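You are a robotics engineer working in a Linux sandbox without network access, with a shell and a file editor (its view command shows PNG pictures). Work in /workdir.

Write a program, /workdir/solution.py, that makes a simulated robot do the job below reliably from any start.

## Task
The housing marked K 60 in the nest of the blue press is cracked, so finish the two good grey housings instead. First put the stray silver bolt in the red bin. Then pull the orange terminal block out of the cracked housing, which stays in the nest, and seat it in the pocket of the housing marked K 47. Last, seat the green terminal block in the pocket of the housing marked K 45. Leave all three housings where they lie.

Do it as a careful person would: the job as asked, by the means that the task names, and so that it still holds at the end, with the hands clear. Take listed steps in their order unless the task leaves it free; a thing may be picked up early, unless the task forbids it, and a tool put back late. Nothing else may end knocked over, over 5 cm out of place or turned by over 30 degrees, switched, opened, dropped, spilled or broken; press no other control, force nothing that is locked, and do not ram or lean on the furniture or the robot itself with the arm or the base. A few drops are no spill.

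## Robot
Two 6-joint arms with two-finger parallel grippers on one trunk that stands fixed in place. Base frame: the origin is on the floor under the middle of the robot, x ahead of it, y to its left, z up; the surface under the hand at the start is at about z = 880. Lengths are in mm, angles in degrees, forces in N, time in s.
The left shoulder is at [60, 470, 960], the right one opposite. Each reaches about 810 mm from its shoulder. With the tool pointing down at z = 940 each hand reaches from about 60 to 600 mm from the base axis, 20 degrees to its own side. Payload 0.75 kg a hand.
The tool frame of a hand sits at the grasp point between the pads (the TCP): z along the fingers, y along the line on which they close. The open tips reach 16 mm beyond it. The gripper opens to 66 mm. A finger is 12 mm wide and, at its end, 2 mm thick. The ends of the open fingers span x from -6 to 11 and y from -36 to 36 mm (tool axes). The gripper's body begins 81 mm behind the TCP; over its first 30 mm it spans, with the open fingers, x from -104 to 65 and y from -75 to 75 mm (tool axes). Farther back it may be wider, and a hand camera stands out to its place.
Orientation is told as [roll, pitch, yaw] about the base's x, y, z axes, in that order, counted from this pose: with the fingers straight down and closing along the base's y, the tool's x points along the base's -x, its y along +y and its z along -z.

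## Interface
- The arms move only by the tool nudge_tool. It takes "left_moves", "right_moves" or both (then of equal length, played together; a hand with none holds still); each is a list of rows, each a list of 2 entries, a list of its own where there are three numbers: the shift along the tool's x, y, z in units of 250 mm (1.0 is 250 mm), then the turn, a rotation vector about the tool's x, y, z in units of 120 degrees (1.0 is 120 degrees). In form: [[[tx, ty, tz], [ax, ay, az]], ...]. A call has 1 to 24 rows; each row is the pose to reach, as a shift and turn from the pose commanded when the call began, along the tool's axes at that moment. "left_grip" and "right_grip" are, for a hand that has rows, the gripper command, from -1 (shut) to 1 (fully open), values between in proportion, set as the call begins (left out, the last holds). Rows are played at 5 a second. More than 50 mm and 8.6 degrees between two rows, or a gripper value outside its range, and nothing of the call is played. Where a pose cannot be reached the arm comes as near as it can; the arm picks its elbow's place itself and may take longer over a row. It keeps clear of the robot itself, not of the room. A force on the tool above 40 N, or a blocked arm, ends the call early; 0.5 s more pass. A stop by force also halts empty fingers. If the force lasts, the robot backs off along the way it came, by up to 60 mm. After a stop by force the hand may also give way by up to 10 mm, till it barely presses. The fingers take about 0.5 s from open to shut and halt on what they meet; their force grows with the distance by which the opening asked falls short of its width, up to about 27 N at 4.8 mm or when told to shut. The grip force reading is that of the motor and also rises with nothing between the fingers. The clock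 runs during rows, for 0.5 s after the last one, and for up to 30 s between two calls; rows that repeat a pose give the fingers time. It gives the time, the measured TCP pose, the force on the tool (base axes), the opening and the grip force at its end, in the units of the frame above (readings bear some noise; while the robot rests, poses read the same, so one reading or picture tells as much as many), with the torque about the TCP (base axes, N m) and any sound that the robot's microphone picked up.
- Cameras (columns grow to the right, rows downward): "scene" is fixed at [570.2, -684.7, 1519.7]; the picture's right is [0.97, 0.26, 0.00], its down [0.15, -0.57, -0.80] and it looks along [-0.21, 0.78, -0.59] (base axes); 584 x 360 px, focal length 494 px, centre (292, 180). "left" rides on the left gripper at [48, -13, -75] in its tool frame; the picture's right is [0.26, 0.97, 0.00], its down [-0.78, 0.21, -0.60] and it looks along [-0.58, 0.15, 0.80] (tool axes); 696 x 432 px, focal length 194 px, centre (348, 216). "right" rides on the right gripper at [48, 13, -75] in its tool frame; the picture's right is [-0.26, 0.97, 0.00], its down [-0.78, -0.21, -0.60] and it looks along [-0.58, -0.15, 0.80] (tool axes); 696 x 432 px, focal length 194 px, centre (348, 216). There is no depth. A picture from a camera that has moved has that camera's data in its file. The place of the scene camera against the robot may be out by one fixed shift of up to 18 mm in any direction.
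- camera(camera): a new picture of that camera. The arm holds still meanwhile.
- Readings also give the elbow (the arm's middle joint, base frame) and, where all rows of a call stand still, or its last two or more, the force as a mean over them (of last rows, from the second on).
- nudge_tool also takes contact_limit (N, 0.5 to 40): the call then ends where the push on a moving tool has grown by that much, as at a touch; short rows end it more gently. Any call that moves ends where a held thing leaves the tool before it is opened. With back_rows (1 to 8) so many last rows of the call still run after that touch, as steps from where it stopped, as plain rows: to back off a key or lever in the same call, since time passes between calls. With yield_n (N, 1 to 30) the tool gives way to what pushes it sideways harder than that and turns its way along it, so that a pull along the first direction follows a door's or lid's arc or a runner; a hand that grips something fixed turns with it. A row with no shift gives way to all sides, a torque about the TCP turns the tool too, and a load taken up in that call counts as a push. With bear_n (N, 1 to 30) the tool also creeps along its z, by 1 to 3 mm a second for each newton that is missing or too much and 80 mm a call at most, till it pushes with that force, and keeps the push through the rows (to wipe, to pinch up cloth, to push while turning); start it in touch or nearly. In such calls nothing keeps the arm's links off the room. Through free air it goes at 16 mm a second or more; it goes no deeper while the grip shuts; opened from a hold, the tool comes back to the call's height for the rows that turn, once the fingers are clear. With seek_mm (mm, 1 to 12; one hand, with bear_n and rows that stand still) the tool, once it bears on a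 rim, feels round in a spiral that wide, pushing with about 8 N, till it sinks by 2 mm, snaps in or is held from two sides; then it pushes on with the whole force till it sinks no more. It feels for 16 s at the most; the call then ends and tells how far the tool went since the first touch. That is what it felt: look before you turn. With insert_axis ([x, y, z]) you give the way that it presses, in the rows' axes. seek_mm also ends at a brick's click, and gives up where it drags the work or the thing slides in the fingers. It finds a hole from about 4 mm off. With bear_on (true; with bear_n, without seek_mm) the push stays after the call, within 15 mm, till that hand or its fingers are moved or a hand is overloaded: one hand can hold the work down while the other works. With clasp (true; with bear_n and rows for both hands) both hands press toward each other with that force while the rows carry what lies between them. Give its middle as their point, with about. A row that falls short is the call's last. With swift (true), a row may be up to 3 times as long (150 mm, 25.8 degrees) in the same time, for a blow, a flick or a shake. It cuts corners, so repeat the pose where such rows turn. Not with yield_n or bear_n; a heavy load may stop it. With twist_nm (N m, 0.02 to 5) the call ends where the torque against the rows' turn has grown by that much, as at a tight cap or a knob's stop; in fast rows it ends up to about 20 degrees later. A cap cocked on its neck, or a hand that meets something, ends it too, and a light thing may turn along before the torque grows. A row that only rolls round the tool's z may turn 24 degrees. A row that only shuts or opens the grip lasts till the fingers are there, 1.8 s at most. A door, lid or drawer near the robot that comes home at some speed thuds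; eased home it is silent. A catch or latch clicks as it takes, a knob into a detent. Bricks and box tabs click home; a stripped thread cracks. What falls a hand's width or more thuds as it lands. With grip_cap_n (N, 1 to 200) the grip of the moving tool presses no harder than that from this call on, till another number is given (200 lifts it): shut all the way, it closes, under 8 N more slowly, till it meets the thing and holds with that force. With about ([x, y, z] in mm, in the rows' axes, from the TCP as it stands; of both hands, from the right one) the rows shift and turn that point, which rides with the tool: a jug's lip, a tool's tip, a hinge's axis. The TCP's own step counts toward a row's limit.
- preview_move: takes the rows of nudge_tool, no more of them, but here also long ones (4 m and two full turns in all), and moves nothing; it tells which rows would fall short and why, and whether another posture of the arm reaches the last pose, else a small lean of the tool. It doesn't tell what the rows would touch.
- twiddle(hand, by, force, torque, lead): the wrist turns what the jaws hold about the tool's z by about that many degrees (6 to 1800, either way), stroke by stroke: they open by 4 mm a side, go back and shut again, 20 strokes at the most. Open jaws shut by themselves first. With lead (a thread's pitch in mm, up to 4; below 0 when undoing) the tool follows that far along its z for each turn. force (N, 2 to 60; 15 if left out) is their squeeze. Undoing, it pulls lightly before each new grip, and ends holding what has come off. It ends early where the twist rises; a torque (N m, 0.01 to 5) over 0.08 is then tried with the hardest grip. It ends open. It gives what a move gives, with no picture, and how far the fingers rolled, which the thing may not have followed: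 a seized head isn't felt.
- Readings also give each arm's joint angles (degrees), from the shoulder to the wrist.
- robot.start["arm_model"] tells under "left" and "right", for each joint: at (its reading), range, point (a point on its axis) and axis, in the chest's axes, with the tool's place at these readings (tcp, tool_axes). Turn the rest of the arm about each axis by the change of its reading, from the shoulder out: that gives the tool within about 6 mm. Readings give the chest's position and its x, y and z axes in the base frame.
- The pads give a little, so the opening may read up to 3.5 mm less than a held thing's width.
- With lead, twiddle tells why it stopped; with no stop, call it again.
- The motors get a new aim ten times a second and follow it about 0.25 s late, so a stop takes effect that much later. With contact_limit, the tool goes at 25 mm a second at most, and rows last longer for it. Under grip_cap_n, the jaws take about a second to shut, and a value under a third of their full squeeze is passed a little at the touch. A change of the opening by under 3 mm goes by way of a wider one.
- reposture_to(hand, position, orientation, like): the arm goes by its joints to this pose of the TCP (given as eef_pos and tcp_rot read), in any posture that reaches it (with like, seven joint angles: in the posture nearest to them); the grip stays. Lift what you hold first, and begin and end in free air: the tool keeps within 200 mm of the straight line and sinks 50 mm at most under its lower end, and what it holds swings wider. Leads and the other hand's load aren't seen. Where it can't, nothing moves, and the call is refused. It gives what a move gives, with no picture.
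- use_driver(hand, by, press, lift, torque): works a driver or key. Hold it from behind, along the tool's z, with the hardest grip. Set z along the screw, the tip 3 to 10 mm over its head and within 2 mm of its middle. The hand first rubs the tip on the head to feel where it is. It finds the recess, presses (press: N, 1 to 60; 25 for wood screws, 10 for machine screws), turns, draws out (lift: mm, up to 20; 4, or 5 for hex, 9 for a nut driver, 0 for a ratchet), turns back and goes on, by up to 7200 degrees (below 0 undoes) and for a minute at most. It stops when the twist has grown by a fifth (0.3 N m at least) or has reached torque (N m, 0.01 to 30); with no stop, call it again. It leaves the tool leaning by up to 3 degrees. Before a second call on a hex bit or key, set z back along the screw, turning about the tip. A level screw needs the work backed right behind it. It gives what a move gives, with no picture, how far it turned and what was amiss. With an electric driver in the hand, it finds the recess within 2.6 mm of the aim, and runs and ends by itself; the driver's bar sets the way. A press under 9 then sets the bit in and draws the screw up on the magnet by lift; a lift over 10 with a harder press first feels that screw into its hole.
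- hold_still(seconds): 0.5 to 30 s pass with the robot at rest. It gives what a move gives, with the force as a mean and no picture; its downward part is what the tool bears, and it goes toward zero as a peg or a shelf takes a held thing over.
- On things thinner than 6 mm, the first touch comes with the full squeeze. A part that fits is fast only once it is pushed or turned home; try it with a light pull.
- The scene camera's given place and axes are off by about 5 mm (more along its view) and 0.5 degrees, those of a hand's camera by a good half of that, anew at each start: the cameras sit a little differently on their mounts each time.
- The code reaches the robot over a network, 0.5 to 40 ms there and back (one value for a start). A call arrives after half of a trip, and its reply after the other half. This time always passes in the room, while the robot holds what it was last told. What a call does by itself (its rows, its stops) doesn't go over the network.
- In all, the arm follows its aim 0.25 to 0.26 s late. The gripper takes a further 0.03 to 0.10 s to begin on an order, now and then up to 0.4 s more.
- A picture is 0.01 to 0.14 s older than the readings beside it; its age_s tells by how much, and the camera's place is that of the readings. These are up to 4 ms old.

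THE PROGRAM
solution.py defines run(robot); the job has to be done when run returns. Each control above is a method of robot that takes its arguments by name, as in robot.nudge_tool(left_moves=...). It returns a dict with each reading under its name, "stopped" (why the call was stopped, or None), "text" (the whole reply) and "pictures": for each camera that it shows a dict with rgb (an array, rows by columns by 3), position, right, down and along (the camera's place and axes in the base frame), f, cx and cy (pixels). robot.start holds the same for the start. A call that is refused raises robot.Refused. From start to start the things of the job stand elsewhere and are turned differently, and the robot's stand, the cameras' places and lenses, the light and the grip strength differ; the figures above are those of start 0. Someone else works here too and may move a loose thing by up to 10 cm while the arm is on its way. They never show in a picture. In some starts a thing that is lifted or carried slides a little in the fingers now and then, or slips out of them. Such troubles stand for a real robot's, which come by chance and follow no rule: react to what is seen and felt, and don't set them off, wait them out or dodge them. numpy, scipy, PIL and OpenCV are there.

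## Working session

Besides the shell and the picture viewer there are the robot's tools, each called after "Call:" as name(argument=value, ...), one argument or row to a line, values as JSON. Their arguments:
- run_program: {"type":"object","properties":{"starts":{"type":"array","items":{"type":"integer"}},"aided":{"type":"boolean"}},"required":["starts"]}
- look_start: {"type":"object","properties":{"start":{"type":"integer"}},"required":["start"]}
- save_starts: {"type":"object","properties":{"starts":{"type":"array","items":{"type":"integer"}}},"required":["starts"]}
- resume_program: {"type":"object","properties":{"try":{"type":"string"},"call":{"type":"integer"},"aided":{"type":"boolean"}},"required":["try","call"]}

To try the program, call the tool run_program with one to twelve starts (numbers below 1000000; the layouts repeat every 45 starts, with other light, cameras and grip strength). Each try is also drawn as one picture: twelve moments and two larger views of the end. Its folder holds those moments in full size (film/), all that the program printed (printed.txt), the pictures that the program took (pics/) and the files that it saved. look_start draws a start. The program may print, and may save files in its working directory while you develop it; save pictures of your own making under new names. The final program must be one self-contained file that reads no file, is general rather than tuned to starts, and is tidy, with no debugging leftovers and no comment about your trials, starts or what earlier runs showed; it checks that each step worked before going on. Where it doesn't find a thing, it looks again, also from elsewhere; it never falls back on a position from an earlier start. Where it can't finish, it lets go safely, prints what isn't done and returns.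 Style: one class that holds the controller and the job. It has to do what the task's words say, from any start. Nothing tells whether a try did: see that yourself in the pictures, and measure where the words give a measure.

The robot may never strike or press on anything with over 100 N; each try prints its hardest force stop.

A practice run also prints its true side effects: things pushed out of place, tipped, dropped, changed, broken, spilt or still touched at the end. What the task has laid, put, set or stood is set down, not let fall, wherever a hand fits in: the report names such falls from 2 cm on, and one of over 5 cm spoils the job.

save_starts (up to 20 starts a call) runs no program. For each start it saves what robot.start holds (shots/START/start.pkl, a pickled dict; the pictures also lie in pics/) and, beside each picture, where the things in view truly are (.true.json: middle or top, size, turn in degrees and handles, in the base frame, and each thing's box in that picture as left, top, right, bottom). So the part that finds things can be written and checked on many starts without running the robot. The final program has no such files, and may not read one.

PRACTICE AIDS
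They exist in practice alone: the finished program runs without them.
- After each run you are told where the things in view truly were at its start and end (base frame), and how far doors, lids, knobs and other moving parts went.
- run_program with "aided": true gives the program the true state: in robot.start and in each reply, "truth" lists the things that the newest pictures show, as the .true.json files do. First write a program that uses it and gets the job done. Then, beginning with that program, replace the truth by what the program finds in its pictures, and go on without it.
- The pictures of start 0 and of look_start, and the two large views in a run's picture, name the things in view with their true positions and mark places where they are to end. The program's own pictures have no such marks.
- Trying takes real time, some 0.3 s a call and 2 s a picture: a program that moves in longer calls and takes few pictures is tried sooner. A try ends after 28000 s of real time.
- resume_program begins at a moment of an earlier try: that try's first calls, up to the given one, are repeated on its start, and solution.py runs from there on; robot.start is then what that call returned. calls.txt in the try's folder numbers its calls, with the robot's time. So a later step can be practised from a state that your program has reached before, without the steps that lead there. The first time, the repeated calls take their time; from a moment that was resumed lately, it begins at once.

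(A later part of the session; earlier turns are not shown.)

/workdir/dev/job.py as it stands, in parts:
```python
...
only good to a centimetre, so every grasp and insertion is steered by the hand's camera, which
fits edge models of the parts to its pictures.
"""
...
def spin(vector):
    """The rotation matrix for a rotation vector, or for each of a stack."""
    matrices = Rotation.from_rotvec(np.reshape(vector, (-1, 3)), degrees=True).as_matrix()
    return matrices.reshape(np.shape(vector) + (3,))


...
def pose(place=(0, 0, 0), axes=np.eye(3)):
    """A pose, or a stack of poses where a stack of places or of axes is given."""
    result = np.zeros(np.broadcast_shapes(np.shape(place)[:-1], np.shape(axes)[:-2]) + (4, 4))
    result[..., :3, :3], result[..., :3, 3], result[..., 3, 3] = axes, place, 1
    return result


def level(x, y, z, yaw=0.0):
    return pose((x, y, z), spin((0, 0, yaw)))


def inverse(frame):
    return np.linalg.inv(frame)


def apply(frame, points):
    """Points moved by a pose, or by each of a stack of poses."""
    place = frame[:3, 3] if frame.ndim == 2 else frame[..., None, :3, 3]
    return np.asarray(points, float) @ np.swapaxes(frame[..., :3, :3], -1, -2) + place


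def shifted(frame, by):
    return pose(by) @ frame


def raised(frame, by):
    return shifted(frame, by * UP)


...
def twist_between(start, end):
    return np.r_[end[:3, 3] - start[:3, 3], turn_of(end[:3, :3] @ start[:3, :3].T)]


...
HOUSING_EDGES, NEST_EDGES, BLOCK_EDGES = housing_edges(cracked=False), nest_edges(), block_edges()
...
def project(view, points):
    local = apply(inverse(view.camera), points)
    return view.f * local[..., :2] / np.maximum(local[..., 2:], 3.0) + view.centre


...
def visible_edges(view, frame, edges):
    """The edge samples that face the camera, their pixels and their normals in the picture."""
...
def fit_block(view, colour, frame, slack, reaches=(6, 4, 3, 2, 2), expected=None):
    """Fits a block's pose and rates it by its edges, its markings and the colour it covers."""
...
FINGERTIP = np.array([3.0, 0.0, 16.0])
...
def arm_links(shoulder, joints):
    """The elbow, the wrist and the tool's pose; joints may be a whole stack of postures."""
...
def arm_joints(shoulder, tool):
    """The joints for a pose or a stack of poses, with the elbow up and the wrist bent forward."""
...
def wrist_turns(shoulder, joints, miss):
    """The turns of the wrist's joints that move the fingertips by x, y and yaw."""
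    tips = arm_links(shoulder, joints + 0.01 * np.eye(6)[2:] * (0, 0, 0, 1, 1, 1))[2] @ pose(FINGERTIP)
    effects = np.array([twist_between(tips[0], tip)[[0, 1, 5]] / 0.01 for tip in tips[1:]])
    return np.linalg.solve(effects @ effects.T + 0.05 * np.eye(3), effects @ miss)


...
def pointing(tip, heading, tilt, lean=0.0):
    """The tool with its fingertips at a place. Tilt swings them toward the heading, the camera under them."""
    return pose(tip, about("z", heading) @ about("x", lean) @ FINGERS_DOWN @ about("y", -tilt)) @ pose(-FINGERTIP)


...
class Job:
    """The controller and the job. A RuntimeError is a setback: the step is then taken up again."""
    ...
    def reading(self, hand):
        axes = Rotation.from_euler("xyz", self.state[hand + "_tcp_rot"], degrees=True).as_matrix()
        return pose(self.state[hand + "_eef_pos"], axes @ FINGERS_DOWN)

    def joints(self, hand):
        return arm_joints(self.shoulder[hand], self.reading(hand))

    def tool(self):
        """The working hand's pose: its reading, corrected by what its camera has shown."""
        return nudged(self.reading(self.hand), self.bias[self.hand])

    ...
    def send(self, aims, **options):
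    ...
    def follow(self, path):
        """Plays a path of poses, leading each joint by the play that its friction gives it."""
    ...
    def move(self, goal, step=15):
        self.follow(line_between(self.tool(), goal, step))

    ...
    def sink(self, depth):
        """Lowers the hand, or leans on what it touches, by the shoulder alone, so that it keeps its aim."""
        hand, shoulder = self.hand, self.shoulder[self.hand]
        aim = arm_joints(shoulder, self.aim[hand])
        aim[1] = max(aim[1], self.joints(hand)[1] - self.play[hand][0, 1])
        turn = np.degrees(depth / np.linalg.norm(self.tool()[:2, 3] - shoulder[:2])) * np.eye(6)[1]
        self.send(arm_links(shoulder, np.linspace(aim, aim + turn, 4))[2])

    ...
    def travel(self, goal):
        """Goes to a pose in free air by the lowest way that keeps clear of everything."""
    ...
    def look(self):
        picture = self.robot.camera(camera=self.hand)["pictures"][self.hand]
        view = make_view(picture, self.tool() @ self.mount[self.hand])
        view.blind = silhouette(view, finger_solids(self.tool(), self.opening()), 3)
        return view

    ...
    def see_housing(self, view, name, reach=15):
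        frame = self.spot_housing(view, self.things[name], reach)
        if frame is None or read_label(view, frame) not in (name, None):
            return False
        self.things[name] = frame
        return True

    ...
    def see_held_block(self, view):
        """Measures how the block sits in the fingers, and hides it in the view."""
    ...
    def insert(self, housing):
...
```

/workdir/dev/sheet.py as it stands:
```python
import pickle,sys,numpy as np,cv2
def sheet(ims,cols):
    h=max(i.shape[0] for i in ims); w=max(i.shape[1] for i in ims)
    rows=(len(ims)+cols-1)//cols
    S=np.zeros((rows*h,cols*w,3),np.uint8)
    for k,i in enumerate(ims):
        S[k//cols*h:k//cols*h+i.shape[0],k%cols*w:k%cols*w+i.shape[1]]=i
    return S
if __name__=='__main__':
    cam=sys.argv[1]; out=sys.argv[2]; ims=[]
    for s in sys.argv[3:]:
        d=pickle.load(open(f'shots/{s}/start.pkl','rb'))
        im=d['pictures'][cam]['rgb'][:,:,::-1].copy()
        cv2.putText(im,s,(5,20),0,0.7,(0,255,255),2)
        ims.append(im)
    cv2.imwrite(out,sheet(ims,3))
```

```bash
cd /workdir; n=$(grep -n '> insert' runs/014_start8/trace.txt | head -1 | cut -d: -f1); sed -n "$n,$((n+135))p" runs/014_start8/trace.txt | grep -v 'see_bin\|see_housing True\|,bin)'| cut -c1-150; ls runs/014_start8/pics | tail -50 | tr '\n' ' '
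```

```text
 85   > insert K 47 t=137
 86    travel <413 -263 976.8 y-93 t165> err [-0.3  0.3  0.9] q [ 23  17  89  16  67 -69] bias [-0.6 -1.6  0.5]
 87    see_held_block True [   4.4   -0.    22.2 -177.4   -0.9   24.7] [0.75 80 21]
 87    misfit K 47 130 -> [ 3.8 -4.7 54.   2.3 -0.  -0.4]
 88    move <419 -260 951.4 y-93 t164> err [ 0.9 -0.4 -0.2] q [ 23  21  89  17  65 -70] bias [-0.9 -0.9 -1. ]
 89    see_held_block True [   4.9    0.2   21.4 -177.9   -0.7   25. ] [0.67 72 23]
 89    misfit K 47 15 -> [ 1.3  0.7 28.6 -0.3  0.2  0.2]
 90    move <419 -259 938.8 y-93 t164> 6 err [ 0.6 -1.2  0.2] q [ 23  22  90  18  63 -71] bias [-0.7 -0.7 -1.1]
 91    see_held_block True [   4.3    0.    22.3 -177.6   -0.4   23.8] [0.62 66 19]
 91    misfit K 47 -> [ 0.3  0.9 15.3  0.4  0.7  0.3]
 97    trim <419 -259 938.9 y-94 t165> 0.45 err [ 0.9 -0.6 -3.1] q [ 23  22  90  17  62 -70] bias [-0.8 -0.7 -1.1]
 98    see_held_block True [   5.     0.3   21.2 -177.8   -0.5   25.6] [0.68 73 21]
 98    misfit K 47 -> [ 1.4  0.9 13.2  0.1 -0.9 -0.1]
104    trim <419 -259 935.8 y-94 t164> 0.45 err [-0.3  0.9 -0.6] q [ 23  22  90  17  62 -70] bias [-0.7 -0.7 -1.1]
105    see_held_block True [  4.4   0.2  21.9 178.4   0.4 -23.7] [0.64 69 22]
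105    misfit K 47 -> [-1.4 -0.5 12.3 -0.6  0.8 -0. ]
111    trim <419 -259 935.5 y-93 t165> 0.45 err [ 0.5 -0.5 -0.6] q [ 23  22  90  17  62 -70] bias [-0.5 -0.6 -1. ]
112    see_held_block True [   3.6   -0.5   23.1 -176.3    0.3   21.1] [0.61 65 20]
112    misfit K 47 -> [-1.5  1.1 10.5  2.   1.8 -0.2]
113    sink 0.98 -> None
114    see_held_block True [   4.7    0.1   21.4 -177.3   -0.4   23.2] [0.61 65 24]
114    misfit K 47 -> [-0.   0.2 10.7  0.5  0.8 -0.3]
114    trim <419 -258 934.8 y-94 t165> 0.50 err [ 0.  -0.3 -1.3] q [ 23  22  91  17  62 -70] bias [-0.8 -0.7 -1. ]
115    sink 1.20 -> None
116    see_held_block True [  4.    0.2  22.2 178.4   0.5 -21.8] [0.68 73 18]
116    misfit K 47 -> [-0.9 -0.3  7.9 -1.2  1.7 -0.2]
117    move <419 -259 924.4 y-93 t166> 4 err [ 0.4  0.1 -0.5] q [ 24  23  91  15  60 -69] bias [-0.5 -0.8 -1. ]
118    sink 3 -> None
119    see_held_block True [  4.8   0.7  20.9 177.2   1.  -23. ] [0.65 70 22]
119    misfit K 47 -> [ 1.1 -0.1  1.6 -1.1 -1.  -0.4]
120    sink 3 -> None
121    see_held_block True [   3.2   -0.6   23.3 -176.3    0.2   19.5] [0.62 66 19]
121    misfit K 47 -> [-1.   1.1 -0.4  2.8  1.2 -0.1]
121    > release 6 t=164
123    move <418 -259 938.6 y-94 t167> 7 err [ 0.8 -0.6  0.7] q [ 24  22  89  14  63 -68] bias [-0.3 -0.8 -0.9]
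125   is_seated orange K 47 -> True
125  > seat green K 45 t=169
125   > find_loose_block green t=169
125    > park  t=169
126     travel <313 -470 1126.1 y180 t180> err [-3.1  1.6  4.7] q [  0  -8  85   1 103   0] bias [-0.5 -0.8 -0.9]
128    travel <498 176 1011.0 y150 t180> err [-1.  -1.3 -3.3] q [-35  51  28   3 102  -5] bias [ 1.7 -3.5  0.9]
129    find_block  -> {pose=<524 158 895.5 y7 t1> share=0.81 count=87 marks=24.26 cover=0.84 score=2.05 sure=True}
129    see_block True <526 157 892.9 y7 t0> [0.37 25 0]
129   > pick green (green) t=180
129    best_grasp green (green) -> {hand=left pose=<2 0 19.5 y180 t175> opening=40.60 cost=-0.36}
130    travel <515 162 992.4 y-173 t175> err [ 0.6  0.1 -0.6] q [-36  55  24   7 100 -42] bias [-1.5 -4.2 -0.1]
131    see_block True <525 158 892.9 y7 t0> [0.79 85 19]
131    best_grasp green (green) -> {hand=left pose=<2 0 19.5 y180 t175> opening=40.60 cost=-0.68}
133    move <525 158 962.4 y-173 t175> 15 err [ 0.5  0.3 -4.1] q [-36  57  28   7  94 -43] bias [-1.6 -3.9  0.8]
134    see_block True <525 159 892.9 y7 t0> [0.81 87 19]
135    move <527 159 937.4 y-173 t175> 15 err [ 0.2  0.5 -6.7] q [-36  56  34   7  88 -43] bias [-1.  -3.8  0.8]
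136    see_block True <525 159 892.9 y7 t0> [0.86 92 26]
137    move <527 159 922.4 y-173 t175> 15 err [-0.2 -0.1 -2.2] q [-36  56  36   7  86 -43] bias [-0.5 -3.7  0.6]
138    see_block True <525 159 892.9 y7 t0> [0.88 94 27]
139    move <527 159 912.4 y-173 t175> 5 err [ 0.5  1.  -1.3] q [-36  56  38   7  84 -43] bias [-0.4 -3.7  0.9]
140    see_block True <525 159 892.9 y7 t0> [0.85 91 27]
141    trim <527 160 912.4 y-173 t175> 1.00 err [-0.1  0.8 -3.1] q [-36  56  38   7  84 -43] bias [-0.4 -3.8  0.6]
144   see_held_block True [   2.8   -0.3   16.3   -0.2 -174.9   -0.1] [0.85 91 31]
144   > set_down [ 60.2 470.  960.1] t=194
145    travel <521 200 949.4 y-165 t175> err [ 0.2 -0.5 -2.9] q [-33  49  45   7  85 -48] bias [-0.4 -3.8  0.6]
145    > lay_down <522 200 909.4 y-165 t175> t=197
146     move <522 200 934.4 y-165 t175> err [-0.5  0.1  0.4] q [-33  48  48   7  82 -48] bias [-0.4 -3.8  0.6]
147     move <522 200 917.4 y-165 t175> 8 err [0.2 0.1 0.2] q [-33  49  50   7  79 -49] bias [-0.4 -3.8  0.6]
148     move <522 200 908.4 y-165 t175> 4 err [ 0.1 -0.1  1.2] q [-33  49  51   7  78 -49] bias [-0.4 -3.8  0.6]
148     > release 14 t=201
150  > seat green K 45 t=204
150   > find_loose_block green t=204
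151    travel <515 203 1011.0 y150 t180> err [-0.8  0.   0.5] q [-32  51  28   4 102  -1] bias [-0.4 -3.8  0.6]
153    find_block  -> {pose=<523 198 887.7 y17 t8> share=0.67 count=72 marks=24.22 cover=0.88 score=1.96 sure=True}
153    see_block True <506 198 892.9 y17 t0> [0.24 15 0]
153   > pick green (green) t=208
153    best_grasp green (green) -> {hand=left pose=<-0 -3 18.9 y90 t180> opening=51.00 cost=-0.40}
154    travel <507 195 991.8 y107 t180> err [ 1.2  0.6 -0.2] q [-34  43  47   8  85  38] bias [ 4.8 -3.6  8.5]
155    see_block True <518 198 892.9 y16 t0> [0.79 85 22]
155    best_grasp green (green) -> {hand=left pose=<-0 -3 18.9 y90 t180> opening=51.00 cost=-0.62}
157    move <519 195 961.8 y106 t180> 15 err [ 0.2 -1.8  0.8] q [-33  51  36   5  93  41] bias [-2.  -4.4  1.6]
158    see_block True <520 198 892.9 y16 t0> [0.88 92 25]
159    move <521 195 936.8 y106 t180> 15 err [ 0.2  0.5 -1.1] q [-32  53  39   4  90  42] bias [-0.6 -4.7  0.7]
160    see_block True <520 199 892.9 y15 t0> [0.90 95 30]
161    move <521 197 921.8 y105 t180> 15 err [ 0.6 -0.7  2.3] q [-32  53  41   4  88  42] bias [-1.1 -4.4  0.6]
162    see_block True <520 200 892.9 y15 t0> [0.90 94 29]
163    move <521 197 911.8 y105 t180> 5 err [ 0.   0.2 -1.4] q [-32  53  43   4  86  42] bias [-0.7 -4.3  0.4]
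164    see_block True <520 200 892.9 y15 t0> [0.88 92 26]
164    trim <521 197 911.8 y105 t180> 1.00 err [ 0.2  0.1 -1.3] q [-32  53  43   4  86  42] bias [-0.6 -4.3  0.2]
167   see_held_block True [   3.    -0.1   17.4 -126.9 -127.4   -0.3] [0.84 88 27]
167   > insert K 45 t=223
168    !! nudge_tool ['stopped in row 14 (left hand): the held thing left the tool; the commanded pose is now the measured one']
169    XX travel green: slipped out of the fingers
170  > seat green K 45 t=229
170   > find_loose_block green t=229
171    travel <377 171 1011.0 y135 t180> err [ 1.   0.5 11.6] q [-45  27  64   3  89   0] bias [-0.6 -4.3  0.2]
173    find_block  -> {pose=<377 171 915.1 y77 t95> share=0.54 count=34 marks=0.00 cover=0.90 score=1.44 sure=False}
173    see_block False <375 164 894.0 y0 t0> [0.26 21 -5]
174    travel <377 175 1011.0 y-135 t180> err [ 1.3 -0.   3.9] q [-44  27  66   3  89 -90] bias [-0.6 -4.3  0.2]
175    find_block  -> {pose=<377 166 902.1 y-111 t175> share=0.54 count=34 marks=0.00 cover=0.80 score=1.34 sure=False}
175    see_block False <377 162 894.0 y0 t0> [0.42 33 -2]
176    travel <379 160 1011.0 y135 t180> err [1.  1.2 6.8] q [-46  30  62   3  90  -1] bias [-0.6 -4.3  0.2]
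177    find_block  -> {pose=<376 172 921.8 y80 t93> share=0.56 count=35 marks=0.00 cover=0.90 score=1.45 sure=True}
177    see_block True <376 172 921.8 y80 t93> [0.24 16 0]
177   > pick green (green) t=243
177    best_grasp green (green) -> {hand=left pose=<-0 19 3.0 y45 t90> opening=51.00 cost=13.59}
178    travel <382 164 1020.8 y170 t173> err [ 0.2 -0.6  5. ] q [-46  35  53   6 101 -36] bias [-0.6 -4.3  0.2]
179    find_block  -> {pose=<378 164 910.5 y-105 t172> share=0.49 count=33 marks=0.00 cover=0.83 score=1.33 sure=False}
179    see_block False <377 162 894.0 y0 t0> [0.38 24 0]
179    XX pick green: not where it was
179  > seat green K 45 t=246
179   > find_loose_block green t=246
180    travel <379 160 1011.0 y135 t180> err [0.2 0.9 7.4] q [-45  29  62   3  90  -1] bias [-0.6 -4.3  0.2]
181    find_block  -> {pose=<378 169 917.0 y-96 t88> share=0.53 count=29 marks=0.00 cover=0.89 score=1.42 sure=False}
181    see_block False <377 165 894.0 y0 t0> [0.32 20 0]
182    travel <379 164 1011.0 y-135 t180> err [0.9 0.6 2.3] q [-45  30  63   3  90 -90] bias [-0.6 -4.3  0.2]
183    find_block  -> {pose=<376 160 924.9 y-176 t89> share=0.71 count=44 marks=0.00 cover=0.84 score=1.55 sure=True}
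183    see_block True <376 160 924.9 y-176 t89> [0.25 17 0]
183   > pick green (green) t=253
183    best_grasp green (green) -> {hand=left pose=<24 0 7.0 y-0 t105> opening=40.60 cost=8.81}
184    travel <392 152 1029.4 y154 t166> err [-0.1  0.3  3.2] q [-43  46  34  -1 116 -19] bias [-0.6 -4.3  0.2]
185    find_block  -> {pose=<378 164 906.5 y-110 t82> share=0.55 count=29 marks=0.00 cover=0.82 score=1.37 sure=False}
185    see_block False <374 160 894.0 y0 t0> [0.37 23 0]
228_left.json 228_left.png 230_left.json 230_left.png 232_left.json 232_left.png 234_left.json 234_left.png 237_left.json 237_left.png 239_left.json 239_left.png 241_left.json 241_left.png 243_left.json 243_left.png 246_left.json 246_left.png 248_left.json 248_left.png 250_left.json 250_left.png 254_left.json 254_left.png 256_left.json 256_left.png 259_left.json 259_left.png 261_left.json 261_left.png 264_left.json 264_left.png 266_left.json 266_left.png 268_left.json 268_left.png 270_left.json 270_left.png 272_left.json 272_left.png 275_left.json 275_left.png 277_left.json 277_left.png 279_left.json 279_left.png 281_left.json 281_left.png 283_left.json 283_left.png 
```

```bash
cd /workdir/dev; cat replay.py; cat crop.py
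```

```text
from job import *
import pickle
np.set_printoptions(suppress=True,linewidth=220,precision=2)
class Fake:
    """Replays logged calls so that Job.look works offline."""
    class Refused(Exception): pass
    def __init__(s,run): s.log=pickle.load(open(f'/workdir/runs/{run}/log.pkl','rb')); s.start=s.log[0][2]
    def camera(s,camera): return s.log[s.i][2]
def at(J,i):
    r=J.robot; r.i=i; k=i
    while 'left_eef_pos' not in r.log[k][2]: k-=1
    J.state=r.log[k][2]
    return J.look(r.log[i][1]['camera'])
def draw(v,items,name,box=None,sc=2):
    im=cv2.resize(np.clip(v.rgb,0,255).astype(np.uint8)[:,:,::-1],None,fx=sc,fy=sc,interpolation=cv2.INTER_CUBIC)
    for F,E,c in items:
        for p in project(v,apply(F,np.asarray(E)[:,:3])): cv2.circle(im,tuple(np.clip(np.round((p+.5)*sc-.5),-9999,9999).astype(int).tolist()),1,c,-1)
    if box: im=im[box[1]*sc:box[3]*sc,box[0]*sc:box[2]*sc]
    if name: cv2.imwrite('/workdir/view/'+name+'.png',im)
    return im
import sys,cv2,numpy as np
from sheet import sheet
# crop.py out cols scale x0 y0 x1 y1 files...
out=sys.argv[1]; cols=int(sys.argv[2]); sc=float(sys.argv[3]); x0,y0,x1,y1=map(int,sys.argv[4:8])
ims=[]
for f in sys.argv[8:]:
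    im=cv2.imread(f)[y0:y1,x0:x1]
    im=cv2.resize(im,None,fx=sc,fy=sc,interpolation=cv2.INTER_CUBIC if sc>1 else cv2.INTER_AREA)
    cv2.putText(im,f.split('/')[-1][:-4],(5,18),0,0.55,(0,255,255),2)
    ims.append(im)
cv2.imwrite(out,sheet(ims,cols))
```

```bash
cd /workdir/dev; cat > replay.py <<'E'
"""J=at('014_start8',call) restores the Job as it was at a camera call; J.look() gives that view."""
from job import *
import job,pickle,functools,glob
from sheet import sheet
np.set_printoptions(suppress=True,linewidth=220,precision=2)
@functools.lru_cache(3)
def load(run): return pickle.load(open(glob.glob(f'/workdir/runs/{run}')[0]+'/log.pkl','rb'))
class Fake:
    class Refused(Exception): pass
    def __init__(s,o): s.o=o
    def camera(s,camera):
        return {'pictures':{k:{**p,'rgb':cv2.imdecode(p['rgb'],1)} for k,p in s.o['pictures'].items()}}
def cams(run,a=0,b=99999): return [i for i,e in enumerate(load(run)) if e[0]=='camera' and a<=i<=b and e[1]['camera']!='scene']
def at(run,i):
    log=load(run); J=Job.__new__(Job); vars(J).update(pickle.loads(log[i][2]['snap'])); J.robot=Fake(log[i][2]); J.robot.start=log[0][2]; k=i
    while 'left_eef_pos' not in log[k][2]: k-=1
    J.state=log[k][2]
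    return J
def draw(v,items=(),box=None,sc=2,text=''):
    im=cv2.resize(np.clip(v.rgb,0,255).astype(np.uint8)[:,:,::-1],None,fx=sc,fy=sc,interpolation=cv2.INTER_CUBIC)
    for F,E,c in items:
        E=np.asarray(E); P=visible_edges(v,F,E)[1] if E.shape[1]>3 else project(v,apply(F,E))
        for p in P: cv2.circle(im,tuple(np.clip(np.round((p+.5)*sc-.5),-9999,9999).astype(int).tolist()),1,c,-1)
    if box: im=im[int(box[1]*sc):int(box[3]*sc),int(box[0]*sc):int(box[2]*sc)].copy()
    cv2.putText(im,str(text),(4,16),0,0.5,(0,255,255),2)
    return im
def save(ims,cols,name='a'): cv2.imwrite('/workdir/view/'+name+'.png',sheet(ims,cols))
E
cat > t11.py <<'E'
from replay import *
ims=[]
for i in (91,112):
    J=at('014_start8',i); v=J.look(); J.see_held_block(v); J.see_housing(v,'K 47'); v.blind[:]=0
    ims.append(draw(v,[(J.tool()@J.held.pose,BLOCK_EDGES,(255,0,0))],(270,120,430,270),4,i))
for i in (173,175):
    J=at('014_start8',i); v=J.look(); ims.append(draw(v,[],(280,80,440,230),4,i))
save(ims,2)
E
python t11.py
```

```text
(no output)
```

View /workdir/view/a.png

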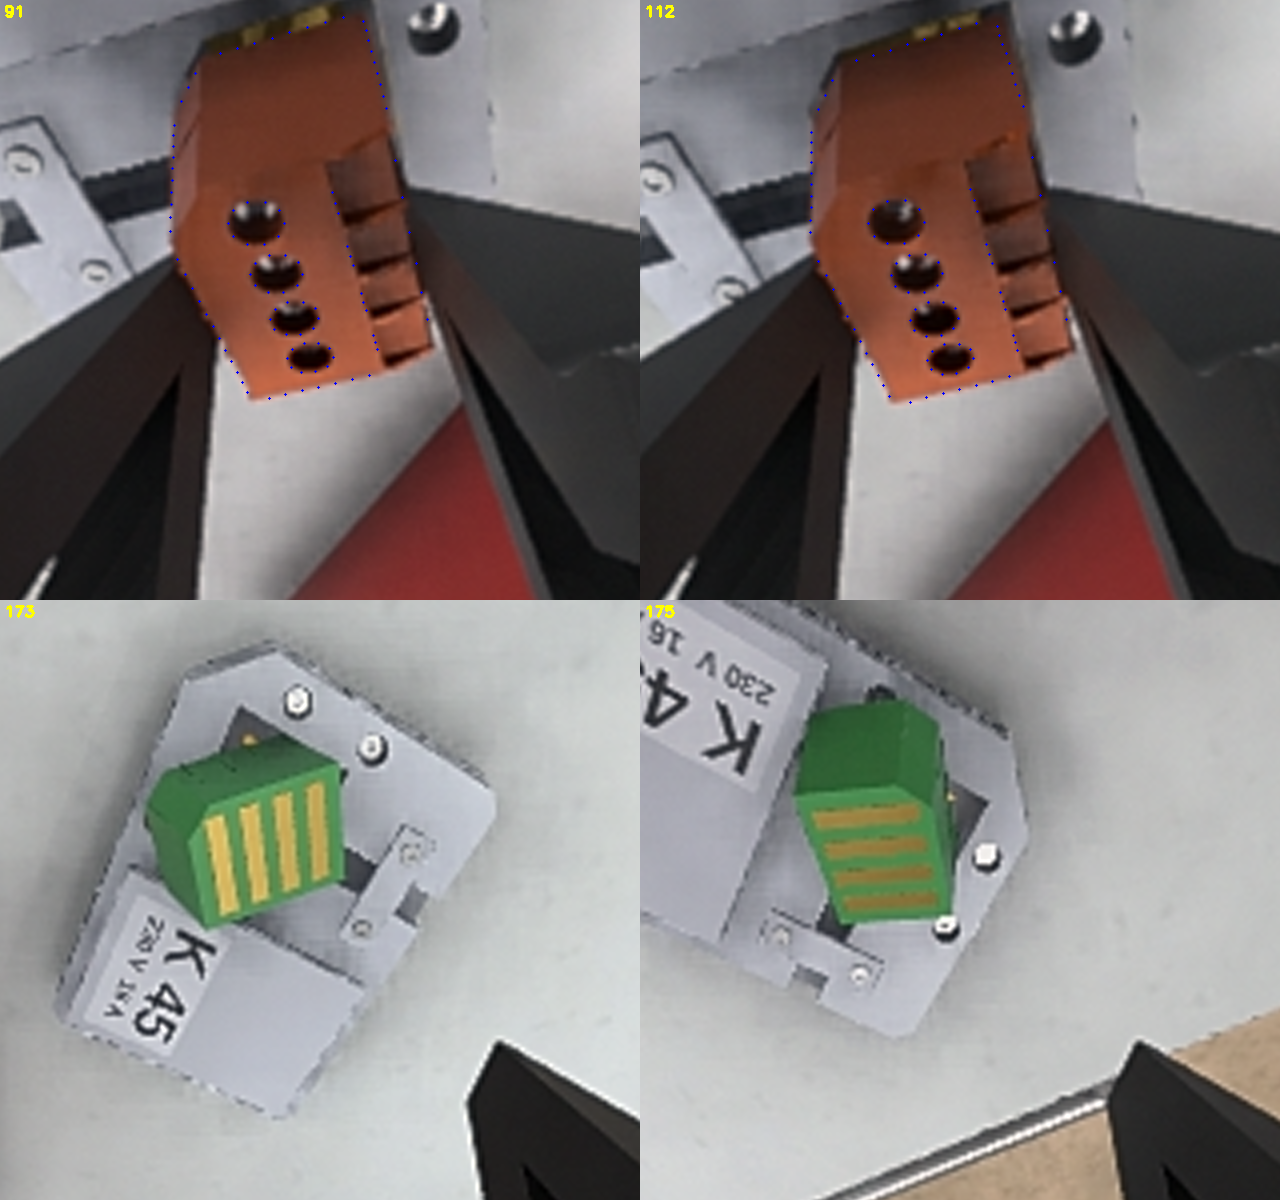

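```bash
cd /workdir/dev; cat > t12.py <<'E'
from replay import *
import sys
sets=[('014_start8',87,112),('013_start8',94,140),('013_start8',478,520),('013_start8',712,760),('013_start8',1176,1220)]
data=[]
for run,a,b in sets:
    L=[]
    for i in cams(run,a,b):
        J=at(run,i)
        if J.held: v=J.look(); v.blind[:]=0; L.append((v,J.tool(),J.held))
    data.append(L)
def mk(mode):
    def es(slope, kind, tint, fine=False):
        contrast, fading = np.linalg.norm(slope, axis=2) / np.sqrt(3), -slope @ np.float32(tint)
        f={'old':contrast*(fading>1),'min':np.minimum(contrast,fading),'sqrt':np.sqrt(contrast*np.maximum(fading,0)),'fade':fading}[mode]
        return np.select([kind == DARK, kind == ANY, kind == GOLD],[slope @ np.full(3, 1 / 3, np.float32), contrast, slope @ np.float32((-1, 0, 0.5))], f if fine else fading)
    return es
for mode in ('old','min','sqrt','fade'):
    job.edge_strength=mk(mode)
    for L in data:
        P=[];S=[]; ref=L[len(L)//2][2].pose
        for v,T,h in L:
            f=fit_block(v,h.name,T@h.pose,(3,3,3,4,4,4)); P.append(twist_between(ref@level(0,0,-13),inverse(T)@f.pose@level(0,0,-13))); S.append(f.share)
        print(mode,h.name,len(L),'mean',np.mean(P,0),'sd',np.std(P,0),'share %.2f'%np.mean(S))
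E
python t12.py
```

```text
old orange 6 mean [ 0.17  0.02 -0.31  0.05  0.1   0.04] sd [0.65 0.44 0.67 0.78 0.87 0.32] share 0.66
old orange 24 mean [-0.45 -0.42  0.36  0.85 -0.77 -0.25] sd [0.33 0.21 0.12 0.45 0.8  0.21] share 0.73
old orange 22 mean [-0.36 -0.39  0.35  0.89 -0.63  0.  ] sd [0.31 0.32 0.26 0.78 0.48 0.13] share 0.81
old green 24 mean [ 0.05 -0.05  0.21  0.15  0.4  -0.01] sd [0.53 0.16 0.22 0.38 1.47 0.08] share 0.86
old green 22 mean [ 0.16  0.01 -0.12 -0.04  0.33  0.06] sd [0.2  0.12 0.11 0.29 0.43 0.15] share 0.76
min orange 6 mean [ 0.34  0.33 -0.52 -0.55  0.27  0.15] sd [0.29 0.18 0.35 0.35 0.46 0.1 ] share 0.66
min orange 24 mean [-0.5  -0.64  0.5   1.27 -0.73 -0.36] sd [0.29 0.23 0.21 0.43 0.76 0.31] share 0.69
min orange 22 mean [-0.54 -0.45  0.45  0.97 -0.94  0.09] sd [0.16 0.31 0.17 0.81 0.36 0.12] share 0.81
min green 24 mean [ 0.01 -0.04  0.38  0.16  0.52 -0.01] sd [0.47 0.13 0.25 0.33 1.35 0.09] share 0.81
min green 22 mean [ 0.1   0.07 -0.05 -0.2   0.25 -0.03] sd [0.14 0.05 0.08 0.12 0.4  0.11] share 0.81
sqrt orange 6 mean [ 0.26  0.27 -0.47 -0.45  0.14  0.07] sd [0.49 0.34 0.49 0.67 0.64 0.15] share 0.70
sqrt orange 24 mean [-0.5  -0.51  0.43  1.01 -0.81 -0.31] sd [0.33 0.28 0.18 0.6  0.8  0.2 ] share 0.73
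sqrt orange 22 mean [-0.55 -0.46  0.49  0.97 -0.92  0.06] sd [0.23 0.31 0.23 0.8  0.4  0.11] share 0.83
sqrt green 24 mean [ 0.06 -0.04  0.25  0.14  0.47 -0.03] sd [0.5  0.15 0.27 0.38 1.43 0.08] share 0.85
sqrt green 22 mean [ 0.12  0.04 -0.08 -0.13  0.27  0.02] sd [0.17 0.06 0.08 0.15 0.43 0.09] share 0.83
fade orange 6 mean [ 0.22  0.26 -0.38 -0.46  0.16  0.06] sd [0.23 0.3  0.23 0.62 0.46 0.12] share 0.65
fade orange 24 mean [-0.52 -0.73  0.54  1.49 -0.73 -0.32] sd [0.3  0.2  0.24 0.37 0.75 0.28] share 0.70
fade orange 22 mean [-0.55 -0.47  0.43  1.03 -0.97  0.04] sd [0.11 0.29 0.23 0.74 0.24 0.1 ] share 0.77
fade green 24 mean [-0.03 -0.03  0.42  0.14  0.49 -0.03] sd [0.46 0.14 0.24 0.36 1.32 0.11] share 0.80
fade green 22 mean [ 0.08  0.07 -0.02 -0.17  0.23  0.01] sd [0.16 0.03 0.08 0.08 0.42 0.09] share 0.83
```

```bash
cd /workdir/dev; cat > t13.py <<'E'
from replay import *
import sys
run,a,b=sys.argv[1],int(sys.argv[2]),int(sys.argv[3])
J=at(run,a); h=J.hand; aim=J.aim[h]; log=load(run); sh=J.shoulder[h]; ref=J.reading(h)@pose(FINGERTIP); q0=J.joints(h)
for i in range(a,b):
    n,kw,o=log[i]
    if n=='nudge_tool': t,r=kw[h+'_moves'][-1]; aim=aim@pose(np.array(t)*250,spin(np.array(r)*120)); J.state=o
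    elif i>a: continue
    print(i,'t',J.state['time_s'],'aim',arm_joints(sh,aim)-q0,'q',J.joints(h)-q0,'tip',twist_between(ref,J.reading(h)@pose(FINGERTIP))[:3],J.state[h+'_joint angles'])
E
python t13.py 014_start8 91 122
```

```text
91 t 143.7 aim [ 0.21 -0.45  0.4   0.15 -0.41 -0.01] q [0. 0. 0. 0. 0. 0.] tip [0. 0. 0.] [22.9, 10.7, 0.0, 101.4, 17.5, 62.8, -70.9]
92 t 144.5 aim [ 0.21 -0.45  0.4   0.32 -0.27  0.22] q [ 0.22  0.11  0.02 -0.07 -0.05  0.21] tip [-0.73  1.17 -0.9 ] [23.1, 10.8, 0.0, 101.4, 17.4, 62.8, -70.8]
93 t 145.2 aim [ 0.21 -0.45  0.4   0.16 -0.2   0.57] q [ 0.31  0.17 -0.03 -0.13  0.04  0.61] tip [-1.18  1.55 -1.2 ] [23.2, 10.8, 0.0, 101.4, 17.4, 62.8, -70.4]
94 t 146.0 aim [ 0.21 -0.45  0.4  -0.12 -0.21  0.76] q [ 0.32  0.22  0.05 -0.18  0.02  0.71] tip [-1.51  1.22 -2.01] [23.2, 10.9, 0.0, 101.4, 17.4, 62.8, -70.4]
95 t 146.7 aim [ 0.21 -0.45  0.4  -0.34 -0.3   0.84] q [ 0.29  0.23  0.11 -0.17 -0.04  0.65] tip [-1.51  1.02 -2.41] [23.2, 11.0, 0.0, 101.5, 17.4, 62.8, -70.4]
96 t 147.4 aim [ 0.21 -0.45  0.4  -0.51 -0.39  0.89] q [ 0.25  0.28  0.15 -0.68 -0.21  0.65] tip [-0.54 -0.69 -3.32] [23.2, 11.0, 0.0, 101.5, 16.8, 62.6, -70.3]
97 t 148.2 aim [ 0.21 -0.45  0.4  -0.21 -0.4   0.89] q [ 0.24  0.29  0.13 -0.52 -0.41  0.76] tip [ 0.2  -0.04 -3.11] [23.2, 11.0, 0.0, 101.5, 17.0, 62.3, -70.2]
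99 t 149.0 aim [ 0.21 -0.45  0.4   0.16 -0.31  0.68] q [ 0.33  0.27  0.2  -0.49 -0.44  1.01] tip [-0.42  0.46 -3.31] [23.2, 11.0, 0.0, 101.5, 17.1, 62.4, -70.1]
100 t 149.7 aim [ 0.21 -0.45  0.4   0.38 -0.3   0.37] q [ 0.31  0.3   0.16 -0.38 -0.15  0.93] tip [-1.3   0.47 -3.31] [23.2, 11.0, 0.0, 101.5, 17.2, 62.6, -70.1]
101 t 150.4 aim [ 0.21 -0.45  0.4   0.53 -0.48  0.09] q [ 0.31  0.31  0.18  0.1  -0.45  0.4 ] tip [-0.75  2.21 -3.  ] [23.2, 11.0, 0.0, 101.6, 17.6, 62.4, -70.7]
102 t 151.2 aim [ 0.21 -0.45  0.4   0.31 -0.45  0.22] q [ 0.32  0.3   0.24  0.19 -0.6   0.26] tip [-0.62  2.53 -3.1 ] [23.2, 11.0, 0.0, 101.6, 17.7, 62.3, -70.8]
103 t 151.9 aim [ 0.21 -0.45  0.4   0.01 -0.37  0.45] q [ 0.32  0.31  0.27  0.12 -0.51  0.28] tip [-1.05  2.2  -3.4 ] [23.2, 11.0, 0.0, 101.6, 17.7, 62.3, -70.8]
104 t 152.6 aim [ 0.21 -0.45  0.4  -0.24 -0.39  0.64] q [ 0.41  0.31  0.28 -0.12 -0.57  0.77] tip [-1.04  2.05 -3.7 ] [23.3, 11.0, 0.0, 101.6, 17.5, 62.3, -70.3]
106 t 153.4 aim [ 0.21 -0.45  0.4  -0.58 -0.37  0.74] q [ 0.38  0.32  0.29 -0.1  -0.55  0.63] tip [-1.05  1.85 -3.8 ] [23.3, 11.0, 0.0, 101.6, 17.4, 62.2, -70.3]
107 t 154.1 aim [ 0.21 -0.45  0.4  -0.88 -0.37  0.9 ] q [ 0.41  0.34  0.25 -0.22 -0.5   0.72] tip [-1.05  1.72 -3.81] [23.3, 11.0, 0.0, 101.7, 17.3, 62.2, -70.3]
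108 t 154.9 aim [ 0.21 -0.45  0.4  -1.15 -0.36  1.05] q [ 0.42  0.3   0.33 -1.33 -0.33  1.08] tip [-1.02 -1.97 -4.93] [23.3, 11.0, 0.0, 101.7, 16.2, 62.5, -69.9]
109 t 155.6 aim [ 0.21 -0.45  0.4  -0.7  -0.54  0.97] q [ 0.37  0.32  0.3  -1.2  -0.31  1.16] tip [-0.94 -1.83 -4.83] [23.2, 11.0, 0.0, 101.7, 16.4, 62.5, -69.9]
110 t 156.5 aim [ 0.21 -0.45  0.4  -0.24 -0.71  0.76] q [ 0.35  0.35  0.29 -0.82 -0.58  1.04] tip [-0.2  -0.52 -4.62] [23.2, 11.0, 0.0, 101.7, 16.7, 62.2, -70.0]
111 t 157.2 aim [ 0.21 -0.45  0.4   0.09 -0.67  0.56] q [ 0.35  0.37  0.25 -0.57 -0.53  0.94] tip [-0.43  0.34 -4.32] [23.2, 11.0, 0.0, 101.7, 17.0, 62.2, -70.1]
113 t 158.7 aim [ 0.21  0.09  0.4   0.09 -0.67  0.56] q [ 0.31  0.53  0.29 -0.25 -0.62  0.79] tip [-0.57  1.   -5.41] [23.2, 11.2, 0.0, 101.7, 17.3, 62.1, -70.2]
115 t 160.1 aim [ 0.21  0.28  0.4   0.09 -0.67  0.56] q [ 0.31  0.73  0.53 -0.12 -0.88  0.7 ] tip [-1.13  1.1  -7.91] [23.2, 11.5, 0.0, 101.8, 17.4, 62.0, -70.3]
117 t 161.4 aim [ 1.31  0.54  1.63 -2.37 -2.82  2.06] q [ 1.34  1.07  1.22 -2.45 -2.59  2.13] tip [ -0.51   0.47 -15.36] [24.2, 11.7, 0.0, 102.6, 15.1, 60.2, -68.9]
118 t 162.8 aim [ 1.31  1.07  1.63 -2.37 -2.82  2.06] q [ 1.31  1.08  1.25 -2.33 -2.65  2.03] tip [ -0.41   0.59 -15.46] [24.2, 11.7, 0.0, 102.6, 15.1, 60.1, -68.9]
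120 t 164.2 aim [ 1.31  1.48  1.63 -2.37 -2.82  2.06] q [ 1.35  1.1   1.22 -2.46 -2.67  2.34] tip [ -0.31   0.57 -15.56] [24.3, 11.8, 0.0, 102.6, 15.1, 60.1, -68.7]
```

```bash
cd /workdir; cp solution.py dev/wrapper.py; cat > solution.py <<'E'
import sys; sys.path.insert(0,'/workdir/dev')
from job import *
def run(robot):
    np.set_printoptions(suppress=True,precision=2)
    J=Job(robot); J.hand=h='right'; sh=J.shoulder[h]; rng=np.random.default_rng(0); out=open('res.txt','w')
    TIP=pose(FINGERTIP)
    def q(): 
        return J.joints(h)
    def need(goal): return np.r_[0,0,0,wrist_turns(sh,q(),twist_between(J.tool()@TIP,goal@TIP)[[0,1,5]])]
    def go(rows): J.send(arm_links(sh,np.array(rows))[2])
    mid=lambda:J.play[h].mean(0)
    def A(goal,k): J.move(goal,6)
    def B(goal,k): J.follow([arm_links(sh,q()+need(goal))[2]])
    def dither(amp):
        def f(goal,k):
            aim=(q()-mid() if k==0 else arm_joints(sh,J.aim[h]))+need(goal); w=np.r_[0,0,0,1,1,0]
            go([aim+w*a for a in amp])
        return f
    def pulse(amp):
        def f(goal,k):
            n=need(goal); n=n*(np.abs(n)>0.08); aim=q()-mid()+n
            go([aim+np.sign(n)*a for a in amp])
        return f
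    def I(goal,k):
        n=need(goal); aim=(q()-mid()+0.5*n if k==0 else arm_joints(sh,J.aim[h]))+0.5*n; go([aim])
    S={'A':A,'B':B,'d1':dither([.8,-.7,.55,-.4,.25,0]),'d2':dither([.6,.6,-.45,-.45,.3,.3,-.15,0]),'p.3':pulse([.3,0]),'p.5':pulse([.5,0]),'I':I}
    for base in (pointing((420,-250,990),90,15),pointing((520,-300,990),20,-10)):
        J.travel(raised(base,12))
        for _ in range(3): J.move(raised(base,12)); J.move(base,6)
        for name,f in S.items():
            E=[]
            for t in range(8):
                J.move(raised(base,12)); J.move(base,6); e=[twist_between(base@TIP,J.tool()@TIP)[:3]]
                goal=shifted(base,np.r_[rng.normal(0,0.8,2),0])
                for k in range(3): f(goal,k); e.append(twist_between(goal@TIP,J.tool()@TIP)[:3])
                before=J.tool()@TIP; J.sink(6); e.append(twist_between(before,J.tool()@TIP)[:3])
                E.append(e)
            E=np.array(E); print(name,'arrive',E[:,0].mean(0),E[:,0].std(0),'rms',np.sqrt((E[:,1:4,:2]**2).sum(2).mean(0)),'z',E[:,1:4,2].mean(0),'sink',E[:,4].mean(0),E[:,4].std(0),file=out,flush=True)
    print(' '*3000)
E
```

```text
(no output)
```

Call:
run_program(
  starts=[8],
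  aided=true,
)

```text
start 8: the program ran to its end; ended at 900 s after 686 calls; force stops 0; side effects: none; picture: runs/015_start8/film.png
truly, at the start (base frame, mm): bolt middle [424.0, -210.0, 899.0], turned -118.0 degrees; red reject bin middle [355.0, -64.0, 920.0], turned 144.0 degrees; terminal block middle [658.0, -78.0, 931.0], turned -90.0 degrees; K 47 pocket top [418.0, -259.0, 888.0], turned -90.0 degrees; terminal block middle [524.0, 159.0, 893.0], turned 9.0 degrees; K 45 pocket top [375.0, 171.0, 888.0], turned -55.0 degrees; switch housing middle [397.0, 160.0, 892.0], turned -55.0 degrees; switch housing middle [430.0, -281.0, 892.0], turned -90.0 degrees; press lever middle [679.0, -82.0, 1196.0], turned to -0.0 degrees (shut 0.0, open 70.0); press ram middle [684.0, -127.0, 1074.0], slid to -0.0 (shut -1.0, open 52.0)
truly, at the end (base frame, mm): bolt middle [424.0, -210.0, 899.0], turned -118.0 degrees; red reject bin middle [355.0, -64.0, 920.0], turned 144.0 degrees; terminal block middle [658.0, -78.0, 931.0], turned -90.0 degrees; K 47 pocket top [418.0, -259.0, 888.0], turned -90.0 degrees; terminal block middle [524.0, 159.0, 893.0], turned 9.0 degrees; K 45 pocket top [375.0, 171.0, 888.0], turned -55.0 degrees; switch housing middle [430.0, -281.0, 892.0], turned -90.0 degrees; marking die middle [684.0, -127.0, 987.0], slid to -0.0 (shut 0.0, open 11.0); press ram middle [684.0, -127.0, 1074.0], slid to -0.0 (shut -1.0, open 52.0); cracked housing middle [670.0, -100.0, 922.0], turned -90.0 degrees; test fixture tilting table middle [693.0, -537.0, 1010.0], turned to 0.0 degrees (shut 0.0, open 65.0); switch housing middle [397.0, 160.0, 892.0], turned -55.0 degrees; press lever middle [679.0, -82.0,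 1196.0], turned to -0.0 degrees (shut 0.0, open 70.0); cap screw middle [901.0, -95.0, 889.0], turned -90.0 degrees
truly, parts that move: press lever turns from 0 (shut) to 70 (open) degrees: -0 at the start, -0 to -0 on the way, -0 at the end; press ram slides from -1 (shut) to 52 (open) mm: -0 at the start, -0 to -0 on the way, -0 at the end; test fixture clamp turns from 90 (shut) to 0 (open) degrees: 0 at the start, 0 to 0 on the way, 0 at the end; test fixture tilting table turns from 0 (shut) to 65 (open) degrees: 0 at the start, 0 to 0 on the way, 0 at the end; marking die slides from 0 (shut) to 11 (open) mm: -0 at the start, -0 to -0 on the way, -0 at the end
```

```bash
cd /workdir; cat runs/015_start8/res.txt; cp solution.py dev/exp_trim.py; cp dev/wrapper.py solution.py
```

```text
A arrive [ 0.1   0.25 -0.19] [0.53 0.24 0.79] rms [0.72 0.6  0.45] z [-0.66  0.13 -0.11] sink [ 0.19  0.38 -5.95] [0.48 0.57 0.97]
B arrive [-0.36  0.07  0.09] [0.57 0.39 0.57] rms [0.68 0.6  0.45] z [0.04 0.11 0.23] sink [ 0.15  0.45 -5.43] [0.5  0.69 0.68]
d1 arrive [-0.09 -0.18 -0.07] [0.59 0.53 0.66] rms [0.7  0.53 0.59] z [0.35 0.32 0.47] sink [ 0.66  0.18 -5.78] [0.26 0.21 1.3 ]
d2 arrive [-0.06 -0.27 -0.13] [0.65 0.77 0.42] rms [0.71 0.77 0.57] z [-0.02  0.12  0.43] sink [ 1.07  0.5  -5.65] [0.39 0.31 0.47]
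p.3 arrive [ 0.2   0.11 -0.11] [0.49 0.36 0.8 ] rms [0.65 0.5  0.49] z [-0.24 -0.16 -0.03] sink [ 0.53  0.07 -5.32] [0.31 0.24 1.  ]
p.5 arrive [-0.27 -0.02 -0.03] [0.53 0.44 0.81] rms [0.6  0.67 0.56] z [-0.03  0.11 -0.03] sink [ 0.78  0.39 -5.49] [0.4  0.28 0.75]
I arrive [0.07 0.05 0.14] [0.69 0.46 0.84] rms [0.93 0.75 0.72] z [0.03 0.12 0.08] sink [ 0.32  0.36 -5.7 ] [0.52 0.7  0.61]
A arrive [ 0.01 -0.09 -1.09] [0.45 0.46 0.58] rms [0.62 0.54 0.43] z [-0.27  0.34  0.38] sink [ 0.03  0.01 -6.02] [0.5  0.18 1.14]
B arrive [ 0.19 -0.07 -0.35] [0.49 0.49 0.73] rms [0.83 0.67 1.  ] z [0.58 0.5  0.44] sink [ 0.55  0.01 -6.29] [0.7  0.66 0.98]
d1 arrive [-0.12  0.18 -0.52] [0.52 0.19 0.53] rms [0.44 0.89 0.69] z [0.31 0.7  0.62] sink [ 0.36  0.14 -5.72] [0.29 0.17 1.7 ]
d2 arrive [0.12 0.26 0.52] [0.41 0.33 1.66] rms [0.51 1.32 0.98] z [1.01 1.12 1.78] sink [ 0.46  0.12 -5.9 ] [0.97 0.28 0.98]
p.3 arrive [-0.    0.02 -0.27] [0.58 0.35 0.68] rms [1.05 0.75 0.52] z [-0.6  -0.84 -0.76] sink [ 0.49  0.22 -4.59] [0.51 0.24 1.37]
p.5 arrive [-0.34  0.07 -1.04] [0.35 0.21 0.41] rms [0.83 0.53 0.92] z [-1.79 -1.93 -2.07] sink [ 0.22  0.28 -4.78] [0.76 0.33 1.47]
I arrive [-0.17  0.11 -0.37] [0.29 0.25 0.53] rms [0.83 0.74 0.5 ] z [-0.85 -0.5  -0.29] sink [ 0.22  0.23 -6.6 ] [0.93 0.36 1.87]
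```

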